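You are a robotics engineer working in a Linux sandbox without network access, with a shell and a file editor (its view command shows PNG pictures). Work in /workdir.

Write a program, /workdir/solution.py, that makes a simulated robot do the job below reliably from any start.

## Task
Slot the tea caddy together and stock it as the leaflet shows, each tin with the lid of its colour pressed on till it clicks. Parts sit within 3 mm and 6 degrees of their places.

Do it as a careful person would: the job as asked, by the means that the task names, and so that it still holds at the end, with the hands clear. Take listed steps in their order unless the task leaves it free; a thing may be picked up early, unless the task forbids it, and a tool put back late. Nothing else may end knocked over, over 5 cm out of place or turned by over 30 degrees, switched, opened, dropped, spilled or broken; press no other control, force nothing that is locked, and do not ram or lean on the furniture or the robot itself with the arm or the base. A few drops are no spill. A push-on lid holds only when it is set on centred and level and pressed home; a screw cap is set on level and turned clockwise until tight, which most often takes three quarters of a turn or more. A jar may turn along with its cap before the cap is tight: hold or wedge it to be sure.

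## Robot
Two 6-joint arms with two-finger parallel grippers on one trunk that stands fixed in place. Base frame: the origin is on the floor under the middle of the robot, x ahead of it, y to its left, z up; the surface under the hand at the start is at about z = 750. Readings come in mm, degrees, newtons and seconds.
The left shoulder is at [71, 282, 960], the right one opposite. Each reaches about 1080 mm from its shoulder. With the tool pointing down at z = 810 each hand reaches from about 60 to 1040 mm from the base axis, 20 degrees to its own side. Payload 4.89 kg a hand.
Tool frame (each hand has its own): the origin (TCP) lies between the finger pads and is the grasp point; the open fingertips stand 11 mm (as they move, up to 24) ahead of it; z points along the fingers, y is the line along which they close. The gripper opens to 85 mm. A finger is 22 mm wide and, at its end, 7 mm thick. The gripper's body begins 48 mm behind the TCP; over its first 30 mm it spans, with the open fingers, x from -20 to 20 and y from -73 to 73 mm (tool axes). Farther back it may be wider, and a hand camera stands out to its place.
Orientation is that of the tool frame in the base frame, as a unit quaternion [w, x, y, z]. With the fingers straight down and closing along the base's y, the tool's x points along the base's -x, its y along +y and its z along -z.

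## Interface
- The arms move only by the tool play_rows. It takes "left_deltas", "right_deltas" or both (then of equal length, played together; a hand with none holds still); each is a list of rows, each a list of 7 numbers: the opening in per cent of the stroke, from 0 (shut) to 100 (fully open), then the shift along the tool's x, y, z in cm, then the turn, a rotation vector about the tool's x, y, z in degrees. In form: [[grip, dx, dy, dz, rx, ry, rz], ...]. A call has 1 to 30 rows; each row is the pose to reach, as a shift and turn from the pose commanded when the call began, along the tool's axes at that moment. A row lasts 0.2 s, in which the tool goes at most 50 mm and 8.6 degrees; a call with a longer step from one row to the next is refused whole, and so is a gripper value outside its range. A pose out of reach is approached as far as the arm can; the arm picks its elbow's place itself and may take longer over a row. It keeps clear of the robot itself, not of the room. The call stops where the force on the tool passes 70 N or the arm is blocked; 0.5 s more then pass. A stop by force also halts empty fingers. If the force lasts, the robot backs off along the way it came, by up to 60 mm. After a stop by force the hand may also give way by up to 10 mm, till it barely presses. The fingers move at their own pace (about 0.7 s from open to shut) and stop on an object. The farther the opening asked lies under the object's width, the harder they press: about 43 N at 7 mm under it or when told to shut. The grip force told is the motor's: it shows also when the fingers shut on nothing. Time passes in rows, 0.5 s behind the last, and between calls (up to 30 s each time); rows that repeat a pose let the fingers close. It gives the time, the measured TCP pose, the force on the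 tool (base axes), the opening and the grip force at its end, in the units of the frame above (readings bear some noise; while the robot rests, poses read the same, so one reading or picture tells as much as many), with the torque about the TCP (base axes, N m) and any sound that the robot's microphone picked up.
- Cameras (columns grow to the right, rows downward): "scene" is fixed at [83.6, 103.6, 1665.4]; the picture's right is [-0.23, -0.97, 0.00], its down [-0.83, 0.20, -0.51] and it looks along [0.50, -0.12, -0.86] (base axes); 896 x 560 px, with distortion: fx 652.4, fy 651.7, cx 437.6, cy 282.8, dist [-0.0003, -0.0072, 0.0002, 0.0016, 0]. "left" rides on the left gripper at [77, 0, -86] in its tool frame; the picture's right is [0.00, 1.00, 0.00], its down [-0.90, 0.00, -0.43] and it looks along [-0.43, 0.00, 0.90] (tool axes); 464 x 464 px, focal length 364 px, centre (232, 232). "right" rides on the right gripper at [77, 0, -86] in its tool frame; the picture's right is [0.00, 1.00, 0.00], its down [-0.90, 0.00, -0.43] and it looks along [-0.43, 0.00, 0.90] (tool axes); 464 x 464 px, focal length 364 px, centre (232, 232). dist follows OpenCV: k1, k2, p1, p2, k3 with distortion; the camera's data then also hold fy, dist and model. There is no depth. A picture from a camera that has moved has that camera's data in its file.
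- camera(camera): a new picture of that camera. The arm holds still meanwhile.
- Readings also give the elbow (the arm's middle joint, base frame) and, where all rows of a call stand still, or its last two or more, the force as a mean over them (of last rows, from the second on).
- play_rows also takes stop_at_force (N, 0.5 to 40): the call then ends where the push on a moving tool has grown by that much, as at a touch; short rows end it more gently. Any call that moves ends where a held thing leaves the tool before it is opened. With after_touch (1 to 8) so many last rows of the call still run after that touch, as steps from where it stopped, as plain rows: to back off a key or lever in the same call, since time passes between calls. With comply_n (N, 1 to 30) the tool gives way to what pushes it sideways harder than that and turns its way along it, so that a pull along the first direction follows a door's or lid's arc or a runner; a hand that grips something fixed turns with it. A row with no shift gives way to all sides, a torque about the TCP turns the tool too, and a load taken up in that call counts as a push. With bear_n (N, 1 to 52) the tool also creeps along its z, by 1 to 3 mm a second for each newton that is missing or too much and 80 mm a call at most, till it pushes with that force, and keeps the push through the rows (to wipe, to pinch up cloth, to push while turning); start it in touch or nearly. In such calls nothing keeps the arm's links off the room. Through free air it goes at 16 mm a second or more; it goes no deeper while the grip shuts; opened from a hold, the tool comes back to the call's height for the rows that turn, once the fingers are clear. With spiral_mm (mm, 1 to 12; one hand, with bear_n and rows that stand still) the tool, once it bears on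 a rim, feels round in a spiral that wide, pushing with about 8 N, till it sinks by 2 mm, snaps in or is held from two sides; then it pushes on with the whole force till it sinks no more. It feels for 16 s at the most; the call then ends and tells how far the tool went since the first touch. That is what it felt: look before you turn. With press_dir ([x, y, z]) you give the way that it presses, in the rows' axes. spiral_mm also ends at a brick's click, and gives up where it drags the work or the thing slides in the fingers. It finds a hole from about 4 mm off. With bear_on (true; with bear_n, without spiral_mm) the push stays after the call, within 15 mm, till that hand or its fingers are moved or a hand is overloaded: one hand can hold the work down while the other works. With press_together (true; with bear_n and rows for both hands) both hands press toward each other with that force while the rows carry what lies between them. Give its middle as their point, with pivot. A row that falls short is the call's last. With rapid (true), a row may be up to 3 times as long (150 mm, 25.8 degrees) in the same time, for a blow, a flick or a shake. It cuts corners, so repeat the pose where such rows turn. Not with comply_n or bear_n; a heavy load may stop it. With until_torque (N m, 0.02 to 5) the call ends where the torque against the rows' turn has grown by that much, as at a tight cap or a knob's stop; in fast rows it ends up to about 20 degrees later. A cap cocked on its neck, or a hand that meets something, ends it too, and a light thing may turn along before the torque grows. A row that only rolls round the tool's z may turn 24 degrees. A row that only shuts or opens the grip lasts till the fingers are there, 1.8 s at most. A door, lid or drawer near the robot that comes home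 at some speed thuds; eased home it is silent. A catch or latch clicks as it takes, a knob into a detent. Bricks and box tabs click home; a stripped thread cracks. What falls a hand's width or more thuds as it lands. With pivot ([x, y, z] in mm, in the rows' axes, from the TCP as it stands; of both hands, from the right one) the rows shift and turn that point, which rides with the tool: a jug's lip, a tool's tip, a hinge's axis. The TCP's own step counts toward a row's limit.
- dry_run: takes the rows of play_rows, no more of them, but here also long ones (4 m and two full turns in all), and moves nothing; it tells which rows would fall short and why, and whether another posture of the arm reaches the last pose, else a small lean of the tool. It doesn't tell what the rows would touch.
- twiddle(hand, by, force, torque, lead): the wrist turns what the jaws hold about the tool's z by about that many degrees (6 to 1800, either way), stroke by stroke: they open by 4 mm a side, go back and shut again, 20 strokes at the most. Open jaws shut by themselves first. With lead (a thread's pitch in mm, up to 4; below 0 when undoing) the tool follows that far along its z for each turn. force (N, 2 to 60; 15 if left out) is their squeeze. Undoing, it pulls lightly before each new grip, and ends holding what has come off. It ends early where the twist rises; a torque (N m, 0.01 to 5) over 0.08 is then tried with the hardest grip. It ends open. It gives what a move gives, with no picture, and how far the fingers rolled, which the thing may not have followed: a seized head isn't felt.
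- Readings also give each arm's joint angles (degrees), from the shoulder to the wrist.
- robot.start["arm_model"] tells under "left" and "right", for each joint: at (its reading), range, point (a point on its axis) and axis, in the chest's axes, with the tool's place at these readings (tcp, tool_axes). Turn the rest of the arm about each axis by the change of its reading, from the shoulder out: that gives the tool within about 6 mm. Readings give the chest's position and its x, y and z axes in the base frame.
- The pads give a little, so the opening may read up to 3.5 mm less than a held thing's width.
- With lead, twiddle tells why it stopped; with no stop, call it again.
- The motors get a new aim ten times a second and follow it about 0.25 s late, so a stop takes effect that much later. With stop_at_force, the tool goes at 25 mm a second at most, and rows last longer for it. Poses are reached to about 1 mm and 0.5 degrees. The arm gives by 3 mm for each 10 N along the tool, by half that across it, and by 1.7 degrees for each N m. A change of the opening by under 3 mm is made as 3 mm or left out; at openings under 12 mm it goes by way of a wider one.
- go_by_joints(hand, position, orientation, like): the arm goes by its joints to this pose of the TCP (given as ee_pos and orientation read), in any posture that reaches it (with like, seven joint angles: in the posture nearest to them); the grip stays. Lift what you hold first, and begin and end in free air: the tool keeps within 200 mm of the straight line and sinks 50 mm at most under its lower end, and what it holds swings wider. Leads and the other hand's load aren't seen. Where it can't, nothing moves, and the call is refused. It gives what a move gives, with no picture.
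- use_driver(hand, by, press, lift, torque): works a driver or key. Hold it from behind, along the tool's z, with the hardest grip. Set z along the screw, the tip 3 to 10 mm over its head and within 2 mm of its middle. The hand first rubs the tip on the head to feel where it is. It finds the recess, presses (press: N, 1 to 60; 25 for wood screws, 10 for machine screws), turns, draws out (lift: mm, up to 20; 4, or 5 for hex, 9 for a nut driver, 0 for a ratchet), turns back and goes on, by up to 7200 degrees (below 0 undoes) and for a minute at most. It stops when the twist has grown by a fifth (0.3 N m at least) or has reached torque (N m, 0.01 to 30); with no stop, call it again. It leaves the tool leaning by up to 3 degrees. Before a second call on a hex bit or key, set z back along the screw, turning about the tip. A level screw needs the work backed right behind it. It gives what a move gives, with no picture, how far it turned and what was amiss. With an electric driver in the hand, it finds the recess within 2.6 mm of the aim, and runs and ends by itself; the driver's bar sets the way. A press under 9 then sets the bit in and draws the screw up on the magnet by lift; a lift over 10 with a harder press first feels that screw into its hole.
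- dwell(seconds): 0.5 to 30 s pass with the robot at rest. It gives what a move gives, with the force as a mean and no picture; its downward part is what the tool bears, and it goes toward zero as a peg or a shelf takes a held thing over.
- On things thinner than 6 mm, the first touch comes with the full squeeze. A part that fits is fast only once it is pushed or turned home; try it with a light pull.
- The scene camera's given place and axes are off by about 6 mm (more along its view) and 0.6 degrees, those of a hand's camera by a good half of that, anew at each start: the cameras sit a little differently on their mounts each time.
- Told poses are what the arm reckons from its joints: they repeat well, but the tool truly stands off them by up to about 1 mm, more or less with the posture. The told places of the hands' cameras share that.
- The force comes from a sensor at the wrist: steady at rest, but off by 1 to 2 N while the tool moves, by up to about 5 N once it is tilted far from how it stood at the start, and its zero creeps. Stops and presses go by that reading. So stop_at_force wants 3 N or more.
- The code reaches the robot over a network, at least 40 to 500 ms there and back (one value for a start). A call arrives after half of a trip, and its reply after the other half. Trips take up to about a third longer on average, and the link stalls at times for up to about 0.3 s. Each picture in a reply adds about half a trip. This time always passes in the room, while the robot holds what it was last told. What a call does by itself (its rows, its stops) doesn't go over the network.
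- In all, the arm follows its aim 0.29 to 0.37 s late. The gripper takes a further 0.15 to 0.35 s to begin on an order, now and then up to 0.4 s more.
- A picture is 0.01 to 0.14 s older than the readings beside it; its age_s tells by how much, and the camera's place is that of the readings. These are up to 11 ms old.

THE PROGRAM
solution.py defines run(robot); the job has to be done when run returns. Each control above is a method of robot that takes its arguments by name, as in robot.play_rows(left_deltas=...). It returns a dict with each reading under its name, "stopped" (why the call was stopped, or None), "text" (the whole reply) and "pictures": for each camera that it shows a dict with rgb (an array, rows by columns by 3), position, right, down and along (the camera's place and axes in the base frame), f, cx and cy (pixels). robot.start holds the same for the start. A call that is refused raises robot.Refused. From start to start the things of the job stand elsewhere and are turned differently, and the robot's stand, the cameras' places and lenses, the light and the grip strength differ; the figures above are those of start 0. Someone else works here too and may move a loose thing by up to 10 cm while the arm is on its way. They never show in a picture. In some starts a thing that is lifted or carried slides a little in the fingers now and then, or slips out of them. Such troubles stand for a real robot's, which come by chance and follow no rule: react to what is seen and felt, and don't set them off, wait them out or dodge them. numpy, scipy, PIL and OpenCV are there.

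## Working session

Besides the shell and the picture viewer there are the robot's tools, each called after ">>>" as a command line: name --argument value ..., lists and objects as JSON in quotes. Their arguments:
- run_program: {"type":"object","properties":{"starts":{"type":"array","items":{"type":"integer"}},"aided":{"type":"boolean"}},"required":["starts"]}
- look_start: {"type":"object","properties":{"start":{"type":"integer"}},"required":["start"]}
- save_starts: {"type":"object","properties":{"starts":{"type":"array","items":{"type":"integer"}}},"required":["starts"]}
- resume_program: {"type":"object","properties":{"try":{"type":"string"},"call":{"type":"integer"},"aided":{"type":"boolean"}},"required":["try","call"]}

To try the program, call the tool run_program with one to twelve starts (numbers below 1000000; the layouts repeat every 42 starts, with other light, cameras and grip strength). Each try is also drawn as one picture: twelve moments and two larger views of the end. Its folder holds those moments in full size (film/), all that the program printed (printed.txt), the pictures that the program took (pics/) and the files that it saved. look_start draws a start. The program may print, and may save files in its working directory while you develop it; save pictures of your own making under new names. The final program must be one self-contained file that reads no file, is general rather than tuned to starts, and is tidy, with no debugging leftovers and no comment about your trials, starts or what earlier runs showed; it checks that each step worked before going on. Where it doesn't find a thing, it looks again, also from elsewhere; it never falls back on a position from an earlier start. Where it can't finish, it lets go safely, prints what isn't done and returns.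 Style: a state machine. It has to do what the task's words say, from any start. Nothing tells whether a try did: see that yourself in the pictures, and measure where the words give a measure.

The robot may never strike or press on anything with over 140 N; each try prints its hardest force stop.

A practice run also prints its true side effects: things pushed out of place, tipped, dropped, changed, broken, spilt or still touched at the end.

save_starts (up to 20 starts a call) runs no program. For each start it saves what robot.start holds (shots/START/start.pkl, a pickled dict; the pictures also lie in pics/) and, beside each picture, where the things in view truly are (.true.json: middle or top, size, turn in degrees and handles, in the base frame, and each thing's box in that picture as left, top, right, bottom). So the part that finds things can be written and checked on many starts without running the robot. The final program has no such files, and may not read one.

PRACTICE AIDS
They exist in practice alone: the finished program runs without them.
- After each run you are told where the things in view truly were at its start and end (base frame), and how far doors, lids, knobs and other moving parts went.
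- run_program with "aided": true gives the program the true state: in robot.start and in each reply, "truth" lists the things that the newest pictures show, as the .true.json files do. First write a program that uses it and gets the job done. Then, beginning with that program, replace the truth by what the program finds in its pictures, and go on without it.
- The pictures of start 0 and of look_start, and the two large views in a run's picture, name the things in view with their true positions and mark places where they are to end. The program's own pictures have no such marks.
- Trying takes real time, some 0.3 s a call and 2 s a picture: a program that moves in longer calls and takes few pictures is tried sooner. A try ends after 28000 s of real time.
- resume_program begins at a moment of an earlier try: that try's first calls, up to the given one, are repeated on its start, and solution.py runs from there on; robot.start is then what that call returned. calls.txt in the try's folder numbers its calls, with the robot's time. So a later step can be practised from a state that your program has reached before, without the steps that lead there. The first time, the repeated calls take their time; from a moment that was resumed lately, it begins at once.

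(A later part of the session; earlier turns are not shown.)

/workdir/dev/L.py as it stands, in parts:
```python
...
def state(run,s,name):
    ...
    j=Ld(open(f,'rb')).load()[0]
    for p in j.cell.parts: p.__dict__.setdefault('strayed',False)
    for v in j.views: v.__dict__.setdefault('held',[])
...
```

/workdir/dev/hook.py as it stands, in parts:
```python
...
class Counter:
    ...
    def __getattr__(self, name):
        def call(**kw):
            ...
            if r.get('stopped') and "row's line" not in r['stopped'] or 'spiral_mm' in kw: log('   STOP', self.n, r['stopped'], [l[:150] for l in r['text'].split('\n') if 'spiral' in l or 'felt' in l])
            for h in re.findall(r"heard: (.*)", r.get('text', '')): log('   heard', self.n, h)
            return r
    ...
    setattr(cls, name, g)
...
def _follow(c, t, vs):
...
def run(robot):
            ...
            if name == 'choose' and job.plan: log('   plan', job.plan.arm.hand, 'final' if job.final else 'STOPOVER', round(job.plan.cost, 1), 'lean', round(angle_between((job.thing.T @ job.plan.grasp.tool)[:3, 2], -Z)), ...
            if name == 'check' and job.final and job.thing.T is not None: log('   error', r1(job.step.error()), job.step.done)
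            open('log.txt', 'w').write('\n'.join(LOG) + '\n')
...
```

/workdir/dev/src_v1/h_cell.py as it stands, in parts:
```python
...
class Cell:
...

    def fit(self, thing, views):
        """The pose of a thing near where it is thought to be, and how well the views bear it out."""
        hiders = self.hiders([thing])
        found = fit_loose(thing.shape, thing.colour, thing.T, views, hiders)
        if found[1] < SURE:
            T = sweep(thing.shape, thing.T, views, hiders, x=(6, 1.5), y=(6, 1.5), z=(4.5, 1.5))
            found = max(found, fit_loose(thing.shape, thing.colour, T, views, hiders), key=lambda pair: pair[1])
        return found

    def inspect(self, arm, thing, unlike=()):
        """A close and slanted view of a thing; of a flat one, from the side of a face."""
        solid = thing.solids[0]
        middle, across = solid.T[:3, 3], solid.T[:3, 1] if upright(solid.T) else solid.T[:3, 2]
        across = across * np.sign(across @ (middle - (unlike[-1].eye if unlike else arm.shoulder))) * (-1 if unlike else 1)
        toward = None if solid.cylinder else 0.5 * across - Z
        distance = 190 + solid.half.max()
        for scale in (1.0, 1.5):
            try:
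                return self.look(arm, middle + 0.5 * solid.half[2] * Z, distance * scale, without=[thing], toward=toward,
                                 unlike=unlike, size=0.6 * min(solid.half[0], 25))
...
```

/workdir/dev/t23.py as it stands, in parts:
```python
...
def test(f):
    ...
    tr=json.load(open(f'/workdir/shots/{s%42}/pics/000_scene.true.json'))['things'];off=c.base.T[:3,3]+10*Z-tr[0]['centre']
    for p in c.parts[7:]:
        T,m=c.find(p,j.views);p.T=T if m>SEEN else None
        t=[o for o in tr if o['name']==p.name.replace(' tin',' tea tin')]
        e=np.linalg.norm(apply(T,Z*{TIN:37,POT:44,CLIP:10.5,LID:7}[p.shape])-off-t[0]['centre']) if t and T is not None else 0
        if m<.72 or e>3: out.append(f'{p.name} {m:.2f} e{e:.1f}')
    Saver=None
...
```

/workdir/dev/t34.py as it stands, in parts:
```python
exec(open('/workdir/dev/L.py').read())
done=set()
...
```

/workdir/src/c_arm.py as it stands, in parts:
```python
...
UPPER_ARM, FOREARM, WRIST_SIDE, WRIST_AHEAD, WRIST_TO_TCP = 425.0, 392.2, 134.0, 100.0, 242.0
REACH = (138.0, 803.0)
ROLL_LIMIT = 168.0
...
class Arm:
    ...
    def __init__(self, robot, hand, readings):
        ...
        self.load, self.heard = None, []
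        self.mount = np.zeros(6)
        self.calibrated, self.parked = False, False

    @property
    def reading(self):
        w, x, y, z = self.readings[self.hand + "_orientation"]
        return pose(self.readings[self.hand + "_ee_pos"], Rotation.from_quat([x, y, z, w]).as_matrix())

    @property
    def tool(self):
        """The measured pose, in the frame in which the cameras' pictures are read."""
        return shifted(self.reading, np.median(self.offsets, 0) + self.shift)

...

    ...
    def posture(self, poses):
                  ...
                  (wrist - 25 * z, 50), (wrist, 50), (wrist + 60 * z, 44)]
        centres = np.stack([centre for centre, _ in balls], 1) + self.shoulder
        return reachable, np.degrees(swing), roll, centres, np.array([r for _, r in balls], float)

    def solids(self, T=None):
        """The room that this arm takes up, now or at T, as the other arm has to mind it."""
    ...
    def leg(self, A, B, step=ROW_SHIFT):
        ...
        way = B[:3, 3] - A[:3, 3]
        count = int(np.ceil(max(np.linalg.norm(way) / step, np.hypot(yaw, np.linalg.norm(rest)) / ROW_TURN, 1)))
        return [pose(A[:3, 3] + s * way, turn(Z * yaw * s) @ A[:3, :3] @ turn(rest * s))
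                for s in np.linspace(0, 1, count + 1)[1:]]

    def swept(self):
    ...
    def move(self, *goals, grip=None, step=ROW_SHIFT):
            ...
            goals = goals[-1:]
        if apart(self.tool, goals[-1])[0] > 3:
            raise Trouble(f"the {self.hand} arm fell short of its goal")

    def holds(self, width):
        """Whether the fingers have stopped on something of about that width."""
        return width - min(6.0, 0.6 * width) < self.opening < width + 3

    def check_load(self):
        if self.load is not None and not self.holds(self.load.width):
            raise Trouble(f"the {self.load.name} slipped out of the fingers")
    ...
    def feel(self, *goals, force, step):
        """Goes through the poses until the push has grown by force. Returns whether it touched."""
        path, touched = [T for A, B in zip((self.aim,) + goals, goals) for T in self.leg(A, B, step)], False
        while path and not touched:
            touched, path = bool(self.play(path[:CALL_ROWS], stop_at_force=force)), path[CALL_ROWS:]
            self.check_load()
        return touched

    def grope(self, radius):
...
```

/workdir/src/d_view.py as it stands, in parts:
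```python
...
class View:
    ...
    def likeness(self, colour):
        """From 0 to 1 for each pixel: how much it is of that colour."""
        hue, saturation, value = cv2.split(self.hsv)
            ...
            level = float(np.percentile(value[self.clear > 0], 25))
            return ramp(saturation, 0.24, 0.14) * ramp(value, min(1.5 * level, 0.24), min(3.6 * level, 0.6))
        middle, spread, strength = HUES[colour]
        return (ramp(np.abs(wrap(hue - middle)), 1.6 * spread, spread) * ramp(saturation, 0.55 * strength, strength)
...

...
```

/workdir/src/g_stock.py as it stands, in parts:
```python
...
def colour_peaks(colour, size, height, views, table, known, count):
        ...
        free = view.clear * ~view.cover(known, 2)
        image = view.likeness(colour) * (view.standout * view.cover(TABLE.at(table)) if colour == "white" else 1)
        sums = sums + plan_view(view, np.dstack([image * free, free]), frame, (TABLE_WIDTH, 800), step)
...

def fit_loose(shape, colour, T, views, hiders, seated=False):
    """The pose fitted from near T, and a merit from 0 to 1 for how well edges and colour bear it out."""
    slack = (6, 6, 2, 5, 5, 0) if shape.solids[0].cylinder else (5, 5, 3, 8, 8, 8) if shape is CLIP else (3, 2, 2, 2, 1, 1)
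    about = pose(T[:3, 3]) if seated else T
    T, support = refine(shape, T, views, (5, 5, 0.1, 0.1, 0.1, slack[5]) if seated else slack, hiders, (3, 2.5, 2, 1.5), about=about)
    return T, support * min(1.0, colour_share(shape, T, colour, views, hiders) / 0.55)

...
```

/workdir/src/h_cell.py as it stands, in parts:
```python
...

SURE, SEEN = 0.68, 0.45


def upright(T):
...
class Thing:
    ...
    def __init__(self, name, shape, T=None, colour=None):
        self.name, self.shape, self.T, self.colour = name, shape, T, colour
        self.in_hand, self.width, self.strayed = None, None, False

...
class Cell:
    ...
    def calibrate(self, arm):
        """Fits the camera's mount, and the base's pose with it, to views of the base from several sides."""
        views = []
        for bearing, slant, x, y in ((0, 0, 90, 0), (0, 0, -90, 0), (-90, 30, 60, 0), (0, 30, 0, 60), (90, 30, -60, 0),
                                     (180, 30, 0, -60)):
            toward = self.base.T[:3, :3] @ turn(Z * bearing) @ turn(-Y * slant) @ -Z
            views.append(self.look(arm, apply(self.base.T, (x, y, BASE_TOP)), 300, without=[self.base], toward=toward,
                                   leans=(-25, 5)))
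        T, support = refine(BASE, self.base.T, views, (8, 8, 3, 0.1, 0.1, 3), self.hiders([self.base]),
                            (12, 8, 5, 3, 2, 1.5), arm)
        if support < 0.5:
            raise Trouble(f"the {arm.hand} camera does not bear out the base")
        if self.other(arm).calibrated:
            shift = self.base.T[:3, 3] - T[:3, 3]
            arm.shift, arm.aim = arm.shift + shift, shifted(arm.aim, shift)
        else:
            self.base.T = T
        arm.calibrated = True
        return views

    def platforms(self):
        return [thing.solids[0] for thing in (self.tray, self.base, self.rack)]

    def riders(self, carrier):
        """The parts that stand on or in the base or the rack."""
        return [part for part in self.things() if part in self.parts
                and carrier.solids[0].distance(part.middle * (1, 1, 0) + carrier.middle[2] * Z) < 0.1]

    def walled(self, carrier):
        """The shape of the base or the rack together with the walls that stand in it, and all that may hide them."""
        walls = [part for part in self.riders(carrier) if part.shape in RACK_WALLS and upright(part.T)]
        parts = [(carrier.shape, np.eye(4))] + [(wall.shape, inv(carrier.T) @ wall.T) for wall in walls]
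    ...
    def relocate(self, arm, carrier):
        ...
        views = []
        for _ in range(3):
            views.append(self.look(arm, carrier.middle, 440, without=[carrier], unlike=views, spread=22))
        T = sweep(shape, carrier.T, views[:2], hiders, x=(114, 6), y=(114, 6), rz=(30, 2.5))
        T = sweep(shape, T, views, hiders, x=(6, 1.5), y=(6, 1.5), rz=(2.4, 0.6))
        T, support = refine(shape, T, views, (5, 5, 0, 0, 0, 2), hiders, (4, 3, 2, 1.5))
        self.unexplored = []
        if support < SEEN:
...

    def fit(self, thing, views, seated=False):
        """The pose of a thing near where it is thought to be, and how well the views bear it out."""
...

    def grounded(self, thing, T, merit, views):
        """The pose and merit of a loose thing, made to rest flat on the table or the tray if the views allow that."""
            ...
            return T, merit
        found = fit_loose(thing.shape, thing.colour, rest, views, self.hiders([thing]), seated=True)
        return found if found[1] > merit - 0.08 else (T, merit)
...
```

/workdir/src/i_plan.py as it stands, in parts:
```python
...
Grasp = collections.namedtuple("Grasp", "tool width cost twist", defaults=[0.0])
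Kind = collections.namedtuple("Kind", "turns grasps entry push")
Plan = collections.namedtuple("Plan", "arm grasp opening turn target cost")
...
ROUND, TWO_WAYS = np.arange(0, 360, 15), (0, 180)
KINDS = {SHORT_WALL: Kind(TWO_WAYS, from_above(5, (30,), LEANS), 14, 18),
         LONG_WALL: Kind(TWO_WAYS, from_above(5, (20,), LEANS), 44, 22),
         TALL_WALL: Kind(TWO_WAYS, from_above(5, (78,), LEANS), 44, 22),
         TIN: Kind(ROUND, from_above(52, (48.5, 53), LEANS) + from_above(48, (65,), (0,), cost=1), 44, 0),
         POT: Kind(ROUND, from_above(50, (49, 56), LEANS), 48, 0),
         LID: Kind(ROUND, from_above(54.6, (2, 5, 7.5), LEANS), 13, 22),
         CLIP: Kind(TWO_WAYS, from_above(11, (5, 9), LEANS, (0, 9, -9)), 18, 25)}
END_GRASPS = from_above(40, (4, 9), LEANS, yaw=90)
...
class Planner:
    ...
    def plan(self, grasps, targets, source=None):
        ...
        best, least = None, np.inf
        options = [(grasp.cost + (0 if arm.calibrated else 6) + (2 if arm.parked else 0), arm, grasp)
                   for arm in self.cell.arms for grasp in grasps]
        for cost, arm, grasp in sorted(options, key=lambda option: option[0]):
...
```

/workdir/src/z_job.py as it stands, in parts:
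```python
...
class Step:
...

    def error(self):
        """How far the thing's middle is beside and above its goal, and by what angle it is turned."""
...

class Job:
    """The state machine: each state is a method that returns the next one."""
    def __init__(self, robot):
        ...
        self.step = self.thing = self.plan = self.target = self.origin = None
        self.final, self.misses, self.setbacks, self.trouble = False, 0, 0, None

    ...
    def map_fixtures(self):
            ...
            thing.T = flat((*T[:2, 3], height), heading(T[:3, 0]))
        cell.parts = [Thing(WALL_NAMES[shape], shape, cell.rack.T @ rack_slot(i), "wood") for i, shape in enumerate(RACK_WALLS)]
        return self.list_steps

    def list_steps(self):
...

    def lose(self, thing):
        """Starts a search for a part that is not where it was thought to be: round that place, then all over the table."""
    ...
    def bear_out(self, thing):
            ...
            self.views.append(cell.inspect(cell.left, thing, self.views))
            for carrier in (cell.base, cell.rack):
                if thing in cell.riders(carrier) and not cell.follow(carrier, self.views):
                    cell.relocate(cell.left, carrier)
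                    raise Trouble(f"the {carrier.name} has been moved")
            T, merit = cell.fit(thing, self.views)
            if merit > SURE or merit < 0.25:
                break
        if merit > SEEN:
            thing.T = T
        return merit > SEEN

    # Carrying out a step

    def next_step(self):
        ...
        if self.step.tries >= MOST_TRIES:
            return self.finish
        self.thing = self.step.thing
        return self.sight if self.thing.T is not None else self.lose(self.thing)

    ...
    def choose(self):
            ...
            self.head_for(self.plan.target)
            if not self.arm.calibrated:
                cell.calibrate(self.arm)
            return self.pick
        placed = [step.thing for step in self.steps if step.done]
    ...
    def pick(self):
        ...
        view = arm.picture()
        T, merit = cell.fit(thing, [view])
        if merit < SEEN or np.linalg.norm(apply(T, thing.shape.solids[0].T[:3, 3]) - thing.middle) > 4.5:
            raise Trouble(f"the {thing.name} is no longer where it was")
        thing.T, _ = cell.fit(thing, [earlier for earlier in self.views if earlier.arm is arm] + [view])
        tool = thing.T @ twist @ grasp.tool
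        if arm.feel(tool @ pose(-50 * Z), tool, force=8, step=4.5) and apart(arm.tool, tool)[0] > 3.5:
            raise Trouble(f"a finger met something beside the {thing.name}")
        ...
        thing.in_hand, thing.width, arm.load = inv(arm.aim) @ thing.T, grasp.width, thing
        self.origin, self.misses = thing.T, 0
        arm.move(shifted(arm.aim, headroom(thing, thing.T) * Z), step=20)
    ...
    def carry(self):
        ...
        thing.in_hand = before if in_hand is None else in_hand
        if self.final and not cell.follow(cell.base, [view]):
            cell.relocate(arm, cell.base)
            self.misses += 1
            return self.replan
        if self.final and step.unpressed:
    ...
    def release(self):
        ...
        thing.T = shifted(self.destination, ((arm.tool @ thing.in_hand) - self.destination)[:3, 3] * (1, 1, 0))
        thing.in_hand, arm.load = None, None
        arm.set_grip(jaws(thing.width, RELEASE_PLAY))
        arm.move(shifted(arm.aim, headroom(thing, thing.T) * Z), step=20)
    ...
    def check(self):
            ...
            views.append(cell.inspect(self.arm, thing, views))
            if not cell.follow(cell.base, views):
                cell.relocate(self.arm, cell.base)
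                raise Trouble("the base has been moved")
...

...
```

>>> run_program --starts '[20]'

```text
start 20: the program ran to its end; ended at 56 s after 139 calls; force stops 0; side effects: none; picture: runs/016_start20/film.png
truly, at the start (base frame, mm): caddy base middle [346.0, 359.0, 760.0], turned -3.0 degrees; short wall middle [370.0, 590.0, 785.0], turned 90.0 degrees; short wall middle [404.0, 590.0, 785.0], turned 90.0 degrees; short wall middle [438.0, 590.0, 785.0], turned 90.0 degrees; short wall middle [472.0, 590.0, 785.0], turned 90.0 degrees; long wall middle [336.0, 590.0, 780.0], turned 90.0 degrees; long wall middle [302.0, 590.0, 780.0], turned 90.0 degrees; tall wall middle [268.0, 590.0, 810.0], turned 90.0 degrees; green tea tin middle [660.0, 415.0, 793.0], turned 0.0 degrees; red tea tin middle [786.0, 353.0, 793.0], turned -65.0 degrees; yellow tea tin middle [582.0, 322.0, 793.0], turned -135.0 degrees; white pot middle [629.0, 635.0, 794.0], turned -174.0 degrees; white name clip middle [827.0, 230.0, 760.0], turned 155.0 degrees; brown pot middle [666.0, 556.0, 797.0], turned 94.0 degrees; brown name clip middle [489.0, 229.0, 760.0], turned 43.0 degrees; blue pot middle [583.0, 524.0, 800.0], turned -123.0 degrees
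truly, at the end (base frame, mm): caddy base middle [346.0, 359.0, 760.0], turned -3.0 degrees; short wall middle [370.0, 590.0, 785.0], turned 90.0 degrees; short wall middle [404.0, 590.0, 785.0], turned 90.0 degrees; short wall middle [438.0, 590.0, 785.0], turned 90.0 degrees; short wall middle [472.0, 590.0, 785.0], turned 90.0 degrees; long wall middle [336.0, 590.0, 780.0], turned 90.0 degrees; long wall middle [302.0, 590.0, 780.0], turned 90.0 degrees; tall wall middle [268.0, 590.0, 810.0], turned 90.0 degrees; green tea tin middle [660.0, 415.0, 793.0], turned 0.0 degrees; red tea tin middle [786.0, 353.0, 793.0], turned -65.0 degrees; yellow tea tin middle [582.0, 322.0, 793.0], turned -135.0 degrees; white pot middle [629.0, 635.0, 794.0], turned -174.0 degrees; white name clip middle [827.0, 230.0, 760.0], turned 155.0 degrees; brown pot middle [666.0, 556.0, 797.0], turned 94.0 degrees; brown name clip middle [489.0, 229.0, 760.0], turned 43.0 degrees; blue pot middle [583.0, 524.0, 800.0], turned -123.0 degrees
no way 180
every row is in reach
```

```bash
cd /workdir/dev && cat > t35.py <<'EOF'
exec(open('/workdir/dev/L.py').read())
import collections
out=pickle.load(open('/workdir/runs/016_start20/dry.pkl','rb'))
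j=state(15,20,'047');a=j.cell.left
print(collections.Counter(re.sub(r'[\d.]+','#',t)[:230] for T,t in out).most_common(6))
rows=[]
for T,t in out:
    ok,sw,roll,c,r=a.posture(T);c=c[0]-a.shoulder
    first=c[15]*2/3+c[16]/3;wrist=T[:3,3]-242*T[:3,2]-a.shoulder
    m=re.search(r'(\d+) mm',t)
    rows.append((round(np.linalg.norm(first)),first.round().tolist(),int(np.hypot(*wrist[:2])),int(sw[0]),int(a.arm_clearance(T,ROBOT_BODY)[0]),int(np.linalg.norm(c[17:20],axis=1).min()),'OK' if 'every' in t else t[:90]))
for r in sorted(rows):
    if r[-1]!='OK' or r[0]<150: print(*r)
EOF
python t35.py | cut -c1-700 | head -90
```

```text
[('every row is in reach', 65), ("left hand would fall short: row # (row #: the arm would meet the robot's body; short by # mm and # degrees; no clear posture reaches the last pose from here; it does with the tool turned by [-#, #, -#] degrees about the base axes)", 24), ("left hand would fall short: row # (row #: the arm would meet the robot's body; short by # mm and # degrees; no clear posture reaches the last pose from here; it does with the tool turned by [-#, #, #] degrees about the base axes)", 15), ("left hand would fall short: row # (row #: the arm would meet the robot's body; short by # mm and # degrees; no clear posture reaches the last pose from here; it does with the tool turned 
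116 [40.0, 55.0, 94.0] 214 53 -1000 168 left hand would fall short: row 1 (row 1: the arm would meet the robot's body; short by 48
116 [69.0, 12.0, 93.0] 216 9 -1000 168 left hand would fall short: row 1 (row 1: the arm would meet the robot's body; short by 34
117 [18.0, 79.0, 84.0] 212 77 -1000 176 left hand would fall short: row 1 (row 1: the arm would meet the robot's body; short by 69
118 [-2.0, 41.0, 111.0] 194 92 -1000 173 left hand would fall short: row 1 (row 1: the arm would meet the robot's body; short by 91
119 [-2.0, -16.0, 118.0] 157 83 -1000 179 left hand would fall short: row 1 (row 1: the arm would meet the robot's body; short by 64
120 [34.0, 32.0, 111.0] 192 42 -1000 169 left hand would fall short: row 1 (row 1: the arm would meet the robot's body; short by 16
121 [44.0, 27.0, 109.0] 202 31 -1000 174 left hand would fall short: row 1 (row 1: the arm would meet the robot's body; short by 33
121 [52.0, 35.0, 104.0] 207 34 -1000 170 left hand would fall short: row 1 (row 1: the arm would meet the robot's body; short by 34
122 [2.0, 3.0, 122.0] 162 61 -1000 181 left hand would fall short: row 1 (row 1: the arm would meet the robot's body; short by 79
122 [85.0, -18.0, 86.0] 230 -12 -1000 170 left hand would fall short: row 1 (row 1: the arm would meet the robot's body; short by 47
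125 [37.0, 10.0, 119.0] 192 15 -1000 180 left hand would fall short: row 1 (row 1: the arm would meet the robot's body; short by 53
127 [98.0, -2.0, 82.0] 238 -1 -1000 173 left hand would fall short: row 1 (row 1: the arm would meet the robot's body; short by 31
128 [-9.0, -14.0, 127.0] 157 55 -1000 185 left hand would fall short: row 1 (row 1: the arm would meet the robot's body; short by 64
128 [41.0, 36.0, 116.0] 204 41 -1000 179 left hand would fall short: row 1 (row 1: the arm would meet the robot's body; short by 28
129 [26.0, 53.0, 115.0] 207 63 -1000 178 left hand would fall short: row 1 (row 1: the arm would meet the robot's body; short by 33
131 [-13.0, 42.0, 123.0] 193 106 -1000 187 left hand would fall short: row 1 (row 1: the arm would meet the robot's body; short by 11
131 [15.0, 106.0, 75.0] 246 82 -1000 173 left hand would fall short: row 1 (row 1: the arm would meet the robot's body; short by 95
132 [80.0, 25.0, 102.0] 226 17 -1000 180 left hand would fall short: row 1 (row 1: the arm would meet the robot's body; short by 22
132 [86.0, 65.0, 76.0] 239 37 -1000 171 left hand would fall short: row 1 (row 1: the arm would meet the robot's body; short by 24
135 [-22.0, 39.0, 128.0] 194 119 -1000 190 left hand would fall short: row 1 (row 1: the arm would meet the robot's body; short by 16
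135 [-4.0, -4.0, 135.0] 163 45 -1000 190 left hand would fall short: row 1 (row 1: the arm would meet the robot's body; short by 54
135 [21.0, 69.0, 114.0] 212 73 -1000 188 left hand would fall short: row 1 (row 1: the arm would meet the robot's body; short by 42
135 [63.0, 36.0, 113.0] 217 29 -1000 179 left hand would fall short: row 1 (row 1: the arm would meet the robot's body; short by 19
136 [19.0, 108.0, 80.0] 248 80 -1000 176 left hand would fall short: row 1 (row 1: the arm would meet the robot's body; short by 80
136 [25.0, 11.0, 134.0] 183 24 -1000 186 left hand would fall short: row 1 (row 1: the arm would meet the robot's body; short by 21
136 [69.0, 7.0, 117.0] 216 5 -1000 182 left hand would fall short: row 1 (row 1: the arm would meet the robot's body; short by 20
136 [89.0, 65.0, 80.0] 248 36 -1000 177 left hand would fall short: row 1 (row 1: the arm would meet the robot's body; short by 21
139 [51.0, 91.0, 92.0] 244 61 50 180 left hand would fall short: row 1 (row 1: the arm would meet the robot's body; short by 32
140 [57.0, 75.0, 104.0] 235 52 50 182 left hand would fall short: row 1 (row 1: the arm would meet the robot's body; short by 21
141 [19.0, 43.0, 133.0] 197 66 2 186 left hand would fall short: row 1 (row 1: the arm would meet the robot's body; short by 28
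141 [25.0, 28.0, 136.0] 185 48 -43 184 left hand would fall short: row 1 (row 1: the arm would meet the robot's body; short by 10
141 [93.0, 41.0, 97.0] 242 23 50 181 left hand would fall short: row 1 (row 1: the arm would meet the robot's body; short by 13
142 [-5.0, -23.0, 140.0] 151 76 -1000 194 left hand would fall short: row 1 (row 1: the arm would meet the robot's body; short by 86
142 [14.0, 75.0, 120.0] 220 79 48 185 left hand would fall short: row 1 (row 1: the arm would meet the robot's body; short by 41
142 [131.0, 17.0, 51.0] 264 7 50 178 left hand would fall short: row 1 (row 1: the arm would meet the robot's body; short by 7.
143 [24.0, 26.0, 138.0] 184 47 -42 195 left hand would fall short: row 1 (row 1: the arm would meet the robot's body; short by 43
143 [96.0, 20.0, 104.0] 229 11 50 179 left hand would fall short: row 1 (row 1: the arm would meet the robot's body; short by 5.
146 [66.0, 19.0, 128.0] 215 15 26 190 left hand would fall short: row 1 (row 1: the arm would meet the robot's body; short by 10
146 [112.0, 5.0, 94.0] 244 2 50 181 left hand would fall short: row 1 (row 1: the arm would meet the robot's body; short by 3.
147 [132.0, -53.0, 39.0] 272 -22 50 184 left hand would fall short: row 1 (row 1: the arm would meet the robot's body; short by 15
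149 [78.0, 63.0, 110.0] 240 38 36 189 left hand would fall short: row 1 (row 1: the arm would meet the robot's body; short by 6.
149 [107.0, 53.0, 89.0] 256 26 50 185 left hand would fall short: row 1 (row 1: the arm would meet the robot's body; short by 4.
149 [123.0, -8.0, 82.0] 260 -3 50 185 left hand would fall short: row 1 (row 1: the arm would meet the robot's body; short by 6.
150 [42.0, 112.0, 90.0] 256 69 50 185 left hand would fall short: row 1 (row 1: the arm would meet the robot's body; short by 11
152 [58.0, -7.0, 140.0] 201 -6 27 190 left hand would fall short: row 1 (row 1: the arm would meet the robot's body; short by 4.
154 [42.0, 91.0, 116.0] 239 65 -4 195 left hand would fall short: row 1 (row 1: the arm would meet the robot's body; short by 11
161 [18.0, 18.0, 159.0] 182 45 -49 209 left hand would fall short: row 1 (row 1: the arm would meet the robot's body; short by 47
162 [19.0, 18.0, 160.0] 182 42 -51 210 left hand would fall short: row 1 (row 1: the arm would meet the robot's body; short by 48
162 [68.0, 33.0, 144.0] 218 25 -26 206 left hand would fall short: row 1 (row 1: the arm would meet the robot's body; short by 32
163 [18.0, 40.0, 157.0] 195 66 -16 209 left hand would fall short: row 1 (row 1: the arm would meet the robot's body; short by 27
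164 [71.0, 72.0, 129.0] 234 45 -3 208 left hand would fall short: row 1 (row 1: the arm would meet the robot's body; short by 7.
166 [10.0, 5.0, 166.0] 173 26 -1000 213 left hand would fall short: row 1 (row 1: the arm would meet the robot's body; short by 38
166 [24.0, 39.0, 159.0] 197 58 -44 211 left hand would fall short: row 1 (row 1: the arm would meet the robot's body; short by 21
166 [60.0, 57.0, 144.0] 214 43 -28 213 left hand would fall short: row 1 (row 1: the arm would meet the robot's body; short by 26
168 [4.0, -5.0, 168.0] 159 128 -1000 214 left hand would fall short: row 1 (row 1: the arm would meet the robot's body; short by 13
169 [13.0, 124.0, 114.0] 257 84 -5 207 left hand would fall short: row 1 (row 1: the arm would meet the robot's body; short by 87
173 [0.0, 0.0, 173.0] 166 86 -1000 218 left hand would fall short: row 1 (row 1: the arm would meet the robot's body; short by 89
173 [2.0, 5.0, 173.0] 170 66 -1000 218 left hand would fall short: row 1 (row 1: the arm would meet the robot's body; short by 53
176 [20.0, 15.0, 175.0] 183 36 -33 219 left hand would fall short: row 1 (row 1: the arm would meet the robot's body; short by 25
176 [96.0, 21.0, 146.0] 236 12 -23 215 left hand would fall short: row 1 (row 1: the arm would meet the robot's body; short by 22
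177 [1.0, -4.0, 177.0] 164 97 -1000 222 left hand would fall short: row 1 (row 1: the arm would meet the robot's body; short by 67
177 [27.0, 4.0, 175.0] 184 7 -2 219 left hand would fall short: row 1 (row 1: the arm would meet the robot's body; short by 5.
178 [20.0, 85.0, 155.0] 228 76 -22 218 left hand would fall short: row 1 (row 1: the arm would meet the robot's body; short by 29
179 [-14.0, -17.0, 178.0] 154 50 -1000 223 left hand would fall short: row 1 (row 1: the arm would meet the robot's body; short by 58
180 [14.0, 69.0, 166.0] 208 78 -74 224 left hand would fall short: row 1 (row 1: the arm would meet the robot's body; short by 85
180 [58.0, 9.0, 171.0] 207 8 -34 222 left hand would fall short: row 1 (row 1: the arm would meet the robot's body; short by 35
185 [4.0, 3.0, 185.0] 170 39 -1000 227 left hand would fall short: row 1 (row 1: the arm would meet the robot's body; short by 12
186 [5.0, 11.0, 186.0] 159 65 -1000 211 left hand would fall short: row 1 (row 1: the arm would meet the robot's body; short by 79
192 [38.0, 168.0, 86.0] 282 77 -9 227 left hand would fall short: row 1 (row 1: the arm would meet the robot's body; short by 87
200 [12.0, 30.0, 197.0] 186 68 -33 240 left hand would fall short: row 1 (row 1: the arm would meet the robot's body; short by 49
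```

```bash
cd /workdir && cp -r src dev/src_v2 && python - <<'EOF'
import re
def sub(f,a,b):
    s=open(f).read(); assert s.count(a)==1,(f,a,s.count(a)); open(f,'w').write(s.replace(a,b))
f='src/c_arm.py'
sub(f,"REACH = (138.0, 803.0)","REACH = (156.0, 803.0)")
sub(f,"""        self.mount = np.zeros(6)
        self.calibrated, self.parked = False, False
""","""        self.mount, self.grey = np.zeros(6), None
        self.calibrated, self.parked, self.barred = False, False, []
""")
sub(f,"""        centres = np.stack([centre for centre, _ in balls], 1) + self.shoulder
""","""        centres = np.stack([centre for centre, _ in balls], 1) + self.shoulder
        for barred in self.barred:
            reachable &= np.linalg.norm(centres - barred, axis=2).max(1) > 25
""")
sub(f,"""        count = int(np.ceil(max(np.linalg.norm(way) / step, np.hypot(yaw, np.linalg.norm(rest)) / ROW_TURN, 1)))
        return [pose(A[:3, 3] + s * way, turn(Z * yaw * s) @ A[:3, :3] @ turn(rest * s))
                for s in np.linspace(0, 1, count + 1)[1:]]
""","""        rate = np.linalg.norm(Z * yaw + A[:3, :3] @ rest)
        count = int(np.ceil(max(np.linalg.norm(way) / step, rate / ROW_TURN, 1)))
        return [pose(A[:3, 3] + s * way, turn(Z * yaw * s) @ A[:3, :3] @ turn(rest * s))
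                for s in np.linspace(0, 1, count + 1)[1:]]
""")
sub(f,"""        if apart(self.tool, goals[-1])[0] > 3:
            raise Trouble(f"the {self.hand} arm fell short of its goal")
""","""        if apart(self.tool, goals[-1])[0] > 3:
            self.fall_short(goals[-1])

    def fall_short(self, goal):
        \"\"\"Notes a posture that the arm has turned out not to reach, so that no plan counts on it again.\"\"\"
        self.barred.append(self.posture(goal)[3][0])
        self.aim = self.tool
        raise Trouble(f"the {self.hand} arm fell short of its goal")
""")
sub(f,"""        path, touched = [T for A, B in zip((self.aim,) + goals, goals) for T in self.leg(A, B, step)], False
        while path and not touched:
            touched, path = bool(self.play(path[:CALL_ROWS], stop_at_force=force)), path[CALL_ROWS:]
            self.check_load()
        return touched
""","""        path, stopped = [T for A, B in zip((self.aim,) + goals, goals) for T in self.leg(A, B, step)], None
        while path and not stopped:
            stopped, path = self.play(path[:CALL_ROWS], stop_at_force=force), path[CALL_ROWS:]
            self.check_load()
        if "robot's body" in (stopped or "") or not stopped and apart(self.aim, self.tool)[0] > 4 + np.linalg.norm(self.force) / 2:
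            self.fall_short(goals[-1])
        return bool(stopped)
""")
f='src/d_view.py'
sub(f,'''    @property
    @functools.lru_cache(maxsize=20)
    def standout(self):
        """From 0 to 1 for each pixel: whether it is part of a small patch that is brighter than its surroundings."""
        value = cv2.GaussianBlur(self.hsv[..., 2], (0, 0), 1.0)
        floor = cv2.morphologyEx(value, cv2.MORPH_OPEN, np.ones((61, 61), np.uint8))
        return ramp(value / floor, 1.15, 1.45)
''','''    @property
    def warmth(self):
        """For each pixel: how far its red exceeds its blue, as a share of its brightness."""
        red, green, blue = cv2.split(cv2.GaussianBlur(self.rgb.astype(np.float32), (0, 0), 1.3))
        return (red - blue) / (red + green + blue + 6)
''')
sub(f,'''        """From 0 to 1 for each pixel: how much it is of that colour."""''','''        """From 0 to 1 for each pixel: how much it is of that colour. White is warmer than the grey of the tray."""''')
sub(f,'''            return ramp(saturation, 0.24, 0.14) * ramp(value, min(1.5 * level, 0.24), min(3.6 * level, 0.6))
''','''            warm = np.maximum(ramp(self.warmth - self.arm.grey, 0.007, 0.018), ramp(value, 0.95, 0.99))
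            return warm * ramp(saturation, 0.24, 0.14) * ramp(value, min(1.5 * level, 0.24), min(3.6 * level, 0.6))
''')
f='src/g_stock.py'
sub(f,'''view.likeness(colour) * (view.standout * view.cover(TABLE.at(table)) if colour == "white" else 1)''','''view.likeness(colour) * (view.cover(TABLE.at(table)) if colour == "white" else 1)''')
sub(f,'''def fit_loose(shape, colour, T, views, hiders, seated=False):
    """The pose fitted from near T, and a merit from 0 to 1 for how well edges and colour bear it out."""
    slack = (6, 6, 2, 5, 5, 0) if shape.solids[0].cylinder else (5, 5, 3, 8, 8, 8) if shape is CLIP else (3, 2, 2, 2, 1, 1)
    about = pose(T[:3, 3]) if seated else T
    T, support = refine(shape, T, views, (5, 5, 0.1, 0.1, 0.1, slack[5]) if seated else slack, hiders, (3, 2.5, 2, 1.5), about=about)
''','''def fit_loose(shape, colour, T, views, hiders, play=None):
    """The pose fitted from near T, and a merit from 0 to 1 for how well edges and colour bear it out.

    With play, the thing keeps its height and tilt; it may shift so far along its x and y and turn so far."""
    slack = (6, 6, 2, 5, 5, 0) if shape.solids[0].cylinder else (5, 5, 3, 8, 8, 8) if shape is CLIP else (3, 2, 2, 2, 1, 1)
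    about = T
    if play is not None:
        slack, about = (*play[:2], 0.05, 0.05, 0.05, min(play[2], slack[5])), flat(T[:3, 3], heading(T[:3, 0]))
    T, support = refine(shape, T, views, slack, hiders, (3, 2.5, 2, 1.5), about=about)
''')
f='src/h_cell.py'
sub(f,'''SURE, SEEN = 0.68, 0.45
''','''SURE, SEEN = 0.68, 0.45
SLIDING = (5, 5, 8)
''')
sub(f,"self.in_hand, self.width, self.strayed = None, None, False","self.in_hand, self.width, self.strayed, self.seen = None, None, False, True")
s=open(f).read()
a=s.index('        T, support = refine(BASE, self.base.T, views, (8, 8, 3, 0.1');b=s.index('    def platforms')
s=s[:a]+'''        first = arm is self.left
        slack, hiders, fits = (8, 8, 3, 0.1, 0.1, 3) if first else (2, 2, 1.5, 0.1, 0.1, 0.2), self.hiders([self.base]), []
        for depth in (0, -6, 6):
            arm.mount = np.r_[0, 0, depth, 0, 0, 0.0]
            T, outline_support = refine(BASE, self.base.T, views, slack, hiders, (12, 8, 5, 3, 2, 1.5), arm)
            _, support = refine(GROOVED_BASE, T, views, np.zeros(6), hiders, (1.5,))
            fits.append((T, (support + outline_support) / 2, arm.mount))
        T, support, arm.mount = max(fits, key=merit_of)
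        gap, angle = apart(T, self.base.T)
        if support < 0.55 or not first and (gap > 5 or angle > 0.8):
            arm.mount = np.zeros(6)
            raise Trouble(f"the {arm.hand} camera does not bear out the base")
        if first:
            self.base.T = T
        else:
            shift = self.base.T[:3, 3] - T[:3, 3]
            arm.shift, arm.aim = arm.shift + shift, shifted(arm.aim, shift)
        arm.calibrated = True
        return views

    def balance(self, arm, views):
        """Notes how warm the tray's grey looks to this hand's camera."""
        x, y = np.meshgrid(np.arange(-122, 123, 5.0), np.arange(-112, 138, 5.0))
        points, samples = apply(self.tray.T, np.stack([x, y, TRAY_TOP + 0 * x], -1).reshape(-1, 3)), []
        for view in views:
            uv = view.project(points[view.sees(points, self.hiders([self.tray]))])
            samples += list(lookup(view.warmth, uv)[lookup(view.hsv, uv)[:, 1] < 0.2])
        if len(samples) < 100:
            raise Trouble(f"the {arm.hand} camera does not show the tray")
        arm.grey = float(np.median(samples))

'''+s[b:]
open(f,'w').write(s)
sub(f,"if part.shape in RACK_WALLS and upright(part.T)]","if part.shape in RACK_WALLS and part.seen and upright(part.T)]")
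sub(f,'''        T = sweep(shape, carrier.T, views[:2], hiders, x=(114, 6), y=(114, 6), rz=(30, 2.5))
        T = sweep(shape, T, views, hiders, x=(6, 1.5), y=(6, 1.5), rz=(2.4, 0.6))
        T, support = refine(shape, T, views, (5, 5, 0, 0, 0, 2), hiders, (4, 3, 2, 1.5))
''','''        coarse = sweep(shape, carrier.T, views[:2], hiders, x=(114, 6), y=(114, 6), rz=(30, 2.5))
        fine = sweep(shape, coarse, views, hiders, x=(6, 1.5), y=(6, 1.5), rz=(2.4, 0.6))
        T, support = max((refine(shape, start, views, (5, 5, 0, 0, 0, 2), hiders, (4, 3, 2, 1.5))
                          for start in (carrier.T, coarse, fine)), key=merit_of)
''')
s=open(f).read()
a=s.index('    def fit(self, thing');b=s.index('    def grounded')
s=s[:a]+'''    def fit(self, thing, views):
        """The pose of a thing near where it is thought to be, and how well the views bear it out."""
        hiders = self.hiders([thing])
        found = fit_loose(thing.shape, thing.colour, thing.T, views, hiders)
        if found[1] < SURE:
            T = sweep(thing.shape, thing.T, views, hiders, x=(6, 1.5), y=(6, 1.5), z=(4.5, 1.5))
            found = max(found, fit_loose(thing.shape, thing.colour, T, views, hiders), key=merit_of)
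        return self.grounded(thing, *found, views)

    def fit_level(self, thing, T, views, play=SLIDING):
        """Like fit, for a thing that has the height and the tilt of T and so much play round it."""
        hiders = self.hiders([thing])
        found = fit_loose(thing.shape, thing.colour, T, views, hiders, play)
        if found[1] < SURE:
            T = sweep(thing.shape, T, views, hiders, flat(T[:3, 3], heading(T[:3, 0])), x=(1.5 * play[0], 1.5), y=(1.5 * play[1], 1.5))
            found = max(found, fit_loose(thing.shape, thing.colour, T, views, hiders, play), key=merit_of)
        return found

'''+s[b:]
open(f,'w').write(s)
sub(f,"found = fit_loose(thing.shape, thing.colour, rest, views, self.hiders([thing]), seated=True)","found = fit_loose(thing.shape, thing.colour, rest, views, self.hiders([thing]), SLIDING)")
f='src/i_plan.py'
sub(f,'"turns grasps entry push")','"turns grasps entry push play")')
sub(f,"LEANS), 14, 18),","LEANS), 14, 18, (0.5, 0.3, 0.1)),")
sub(f,"(20,), LEANS), 44, 22),","(20,), LEANS), 44, 22, (0.5, 0.3, 0.1)),")
sub(f,"(78,), LEANS), 44, 22),","(78,), LEANS), 44, 22, (0.5, 0.3, 0.1)),")
sub(f,"cost=1), 44, 0),","cost=1), 44, 0, (5, 5, 0)),")
sub(f,"LEANS), 48, 0),","LEANS), 48, 0, (5, 5, 0)),")
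sub(f,"LEANS), 13, 22),","LEANS), 13, 22, (3, 3, 0)),")
sub(f,"(0, 9, -9)), 18, 25)}","(0, 9, -9)), 18, 25, (10, 0.3, 0.3))}")
sub(f,'''        options = [(grasp.cost + (0 if arm.calibrated else 6) + (2 if arm.parked else 0), arm, grasp)
                   for arm in self.cell.arms for grasp in grasps]''','''        options = [(grasp.cost + (4 if arm.side < 0 else 0), arm, grasp) for arm in self.cell.arms if arm.grey is not None
                   for grasp in grasps]''')
EOF
grep -n "seated" src/*.py
```

```text
src/z_job.py:297:            T, merit = cell.fit(step.tin, [view], seated=True)
src/z_job.py:385:        T, merit = cell.fit(thing, views, seated=thing.shape in (TIN, POT))
```

```bash
cd /workdir && python - <<'EOF'
def sub(f,a,b):
    s=open(f).read(); assert s.count(a)==1,(f,a,s.count(a)); open(f,'w').write(s.replace(a,b))
def cut(f,a,b,new):
    s=open(f).read(); i=s.index(a); k=s.index(b,i); open(f,'w').write(s[:i]+new+s[k:])
sub('src/i_plan.py','''for arm in self.cell.arms if arm.grey is not None
                   for grasp in grasps]''','''for arm in self.cell.arms if arm.calibrated
                   for grasp in grasps]''')
f='src/z_job.py'
cut(f,'    def error(self):','class Job:','''    def error(self, T):
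        """How far the middle of the thing at T is beside and above its goal, and by what angle it is turned."""
        shape, offset = self.thing.shape, inv(self.goal) @ T
        x, y, z = apply(offset, shape.solids[0].T[:3, 3]) - shape.solids[0].T[:3, 3]
        yaw = 0.0 if shape.solids[0].cylinder else wrap(heading(offset[:3, 0]), 180)
        return np.hypot(x, y), z, np.hypot(angle_between(offset[:3, 2], Z), yaw)

    def sits(self, T):
        beside, above, angle = self.error(T)
        return beside < PLACE_TOLERANCE and abs(above) < PLACE_TOLERANCE and angle < TURN_TOLERANCE

    def wants_pressing(self):
        beside, above, angle = self.error(self.thing.T)
        proud = self.unpressed or above > PLACE_TOLERANCE or angle > TURN_TOLERANCE
        return KINDS[self.thing.shape].push > 0 and proud and beside < 3 and above < 9 and angle < 12


''')
sub(f,"        self.final, self.misses, self.setbacks, self.trouble = False, 0, 0, None","        self.final, self.relocated, self.misses, self.setbacks, self.trouble = False, False, 0, 0, None")
sub(f,'''for i, shape in enumerate(RACK_WALLS)]
        return self.list_steps''','''for i, shape in enumerate(RACK_WALLS)]
        cell.balance(cell.left, views)
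        return self.list_steps''')
cut(f,'''            for _ in range(3):
                thing.T, merit = cell.find(thing, self.views)''','''    def lose(''','''            for looks in range(4):
                thing.T, merit = cell.find(thing, self.views)
                if merit > SURE or merit < 0.25 or looks == 3:
                    break
                self.views.append(cell.inspect(cell.left, thing, self.views[-1:]))
                thing.T = None
            if merit < (SURE if self.rounds else SEEN):
                thing.T = None
        if self.rounds and any(part.T is None for part in cell.parts):
            return self.survey
        cell.unexplored = []
        return self.next_step if cell.right.calibrated or self.step else self.calibrate_right

    def calibrate_right(self):
        """Calibrates the right hand while the base is still bare; where that fails, the left one works alone."""
        cell, arm = self.cell, self.cell.right
        for _ in range(2):
            try:
                cell.balance(arm, [cell.look(arm, apply(cell.tray.T, -50 * X), 370, without=cell.parts)])
                cell.calibrate(arm)
                break
            except Trouble:
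                cell.relocate(cell.left, cell.base)
        return self.next_step

''')
cut(f,'''            for carrier in (cell.base, cell.rack):
                if thing in''','''    # Carrying out a step''','''            for carrier in (cell.base, cell.rack):
                if thing in cell.riders(carrier) and cell.has_moved(cell.left, carrier, self.views):
                    self.views = [cell.inspect(cell.left, thing)]
            T, merit = cell.fit(thing, self.views)
            if merit > SURE or merit < 0.25:
                break
        if merit > SEEN:
            thing.T, thing.seen = T, True
        return merit > SEEN

''')
sub(f,'''            if not self.arm.calibrated:
                cell.calibrate(self.arm)
''','')
cut(f,'''        T, merit = cell.fit(thing, [view])
''','''        tool = thing.T @ twist @ grasp.tool
''','''        T, merit = cell.fit_level(thing, thing.T, [view])
        if merit < SEEN or np.linalg.norm(apply(T, thing.shape.solids[0].T[:3, 3]) - thing.middle) > 5:
            raise Trouble(f"the {thing.name} is no longer where it was")
        thing.T, _ = cell.fit(thing, self.views + [view])
        if arm is cell.right:
            thing.T, _ = cell.fit_level(thing, thing.T, [view])
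''')
sub(f,"self.origin, self.misses = thing.T, 0","self.origin, self.misses, self.relocated = thing.T, 0, False")
sub(f,'''        if self.final and not cell.follow(cell.base, [view]):
            cell.relocate(arm, cell.base)
            self.misses += 1
            return self.replan''','''        if self.final and not cell.follow(cell.base, [view]) and not self.relocated:
            self.relocated = True
            cell.relocate(arm, cell.base)
            return self.replan''')
sub(f,"T, merit = cell.fit(step.tin, [view], seated=True)","T, merit = cell.fit_level(step.tin, step.tin.T, [view])")
sub(f,'''            self.misses += 1
            arm.move(shifted(arm.aim, max(''','''            self.misses, self.relocated = self.misses + 1, False
            arm.move(shifted(arm.aim, max(''')
sub(f,"        thing.in_hand, arm.load = None, None\n        arm.set_grip(jaws","        thing.in_hand, thing.seen, arm.load = None, False, None\n        arm.set_grip(jaws")
cut(f,'''        views = []
        for _ in range(2):
            views.append(cell.inspect(self.arm''','''    def press(self):''','''        views = []
        for _ in range(2):
            views.append(cell.inspect(self.arm, thing, views))
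            if cell.has_moved(self.arm, cell.base, views):
                views = [cell.inspect(self.arm, thing)]
            T, merit = self.measure(step, views)
            if merit > SURE and step.sits(T):
                break
        if merit < SEEN:
            return self.lose(thing)
        thing.T, thing.seen = step.goal if thing.shape in RACK_WALLS and step.sits(T) else T, True
        if step.clicked:
            step.tin.T = shifted(step.tin.T, (T - step.tin.T)[:3, 3] * (1, 1, 0))
        if step.wants_pressing() and step.presses < 3:
            return self.press
        step.done = step.sits(T) and not step.unpressed
        self.trouble = self.trouble if step.done else f"the {thing.name} does not sit in its place"
        return self.next_step

    def measure(self, step, views):
        """The pose of a part in the caddy and its merit: right down in its seat, unless another pose fits clearly better."""
        home = self.cell.fit_level(step.thing, step.aim, views, KINDS[step.thing.shape].play)
        free = self.cell.fit(step.thing, views)
        return free if free[1] > home[1] + 0.1 else home

''')
cut(f,'''        if not cell.follow(cell.base, views):
            cell.relocate(cell.left, cell.base)
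            raise Trouble("the base has been moved")
        for step''','''        return self.finish

    def finish''','''        if cell.has_moved(cell.left, cell.base, views):
            raise Trouble("the base has been moved")
        for step in self.steps:
            if step.thing.shape in (CLIP, LID, POT) and step.tries < MOST_TRIES:
                T, merit = self.measure(step, views)
                if merit < SEEN or not step.sits(T):
                    step.done, step.tries = False, step.tries + 4
                    self.step, self.thing, self.arm, self.final = step, step.thing, cell.left, True
                    return self.check
''')
sub('src/h_cell.py','''    def fit(self, thing, views):''','''    def has_moved(self, arm, carrier, views):
        """Keeps up with the base or the rack. Returns whether it had to be found in a new place."""
        before = carrier.T
        if self.follow(carrier, views):
            return False
        self.relocate(arm, carrier)
        return max(apart(before, carrier.T)) > 2

    def fit(self, thing, views):''')
f='dev/hook.py'
sub(f,'''def _fit(c, t, vs, seated=False):
    return lambda r: (t.name, len(vs), 'S' * seated, round(r[1], 2), r1(apart(r[0], t.T)))''','''def _fit(c, t, vs):
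    return lambda r: (t.name, len(vs), round(r[1], 2), r1(apart(r[0], t.T)))
spy(Cell, 'fit_level', lambda c, t, T, vs, play=None: lambda r: (len(vs), round(r[1], 2), r1(apart(r[0], T))))
spy(Cell, 'balance', lambda c, a, vs: lambda r: (a.hand, round(a.grey, 3)))''')
sub(f,"r1(job.step.error())","r1(job.step.error(job.thing.T))")
sub(f,'''            for h in re.findall''','''            if name != 'camera': open('trace.txt', 'a').write(f"#{self.n} {name} {[(k, v) for k, v in kw.items() if 'deltas' not in k]}\\n" + '\\n'.join(l for l in r.get('text', '').split('\\n') if not re.match(r'(left|right)_(joint|elbow|orient|moment)|chest', l)) + '\\n')
            for h in re.findall''')
sub('dev/L.py',"for p in j.cell.parts: p.__dict__.setdefault('strayed',False)","for p in j.cell.parts: p.__dict__.setdefault('strayed',False);p.__dict__.setdefault('seen',True)\n    for a in j.cell.arms: a.__dict__.setdefault('barred',[]);a.__dict__.setdefault('grey',None)")
sub('dev/t23.py',"    for p in c.parts[7:]:\n","    c.balance(c.left,j.views);out.append(str(read_leaflet(c.leaflet.T,j.views,c.hiders([c.leaflet]))==(list(TEA_COLOURS),list(POT_COLOURS))))\n    for p in c.parts[7:]:\n")
sub('dev/t23.py',"if m<.72 or e>3:","if m<.72 or e>3 or p.colour=='white':")
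EOF
./build.sh dev/hook.py && cd dev && (python t23.py 014 > /tmp/a.txt & python t23.py 015 > /tmp/b.txt; wait; cat /tmp/a.txt /tmp/b.txt)
```

```text
10 | True | white pot 0.95 e0.2 | white name clip 0.72 e0.8 | 9s | 265 | MB
11 | True | white pot 0.80 e3.1 | white name clip 0.71 e0.5 | 10s | 295 | MB
12 | True | white pot 0.84 e2.2 | brown pot 0.60 e0.1 | white name clip 0.89 e1.3 | 7s | 303 | MB
14 | True | white pot 0.95 e0.6 | white name clip 0.90 e0.6 | 8s | 303 | MB
15 | True | white pot 0.96 e0.2 | white name clip 0.90 e1.0 | brown name clip 0.66 e0.6 | 7s | 303 | MB
20 | True | white pot 0.95 e0.2 | white name clip 0.77 e0.6 | 8s | 303 | MB
4 | True | white pot 0.95 e0.8 | white name clip 0.87 e0.8 | 7s | 305 | MB
5 | True | white pot 0.90 e1.0 | white name clip 0.88 e0.7 | 7s | 305 | MB
7 | True | white pot 0.89 e0.4 | white name clip 0.95 e0.8 | 7s | 305 | MB
8 | True | white pot 0.90 e0.4 | white name clip 0.88 e0.5 | 6s | 305 | MB
12 | True | white pot 0.82 e1.3 | brown pot 0.71 e0.3 | white name clip 0.89 e0.9 | 7s | 268 | MB
19 | True | white pot 0.84 e2.9 | white name clip 0.78 e0.9 | 6s | 296 | MB
20 | True | white pot 0.97 e0.2 | white name clip 0.82 e0.4 | 8s | 301 | MB
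```

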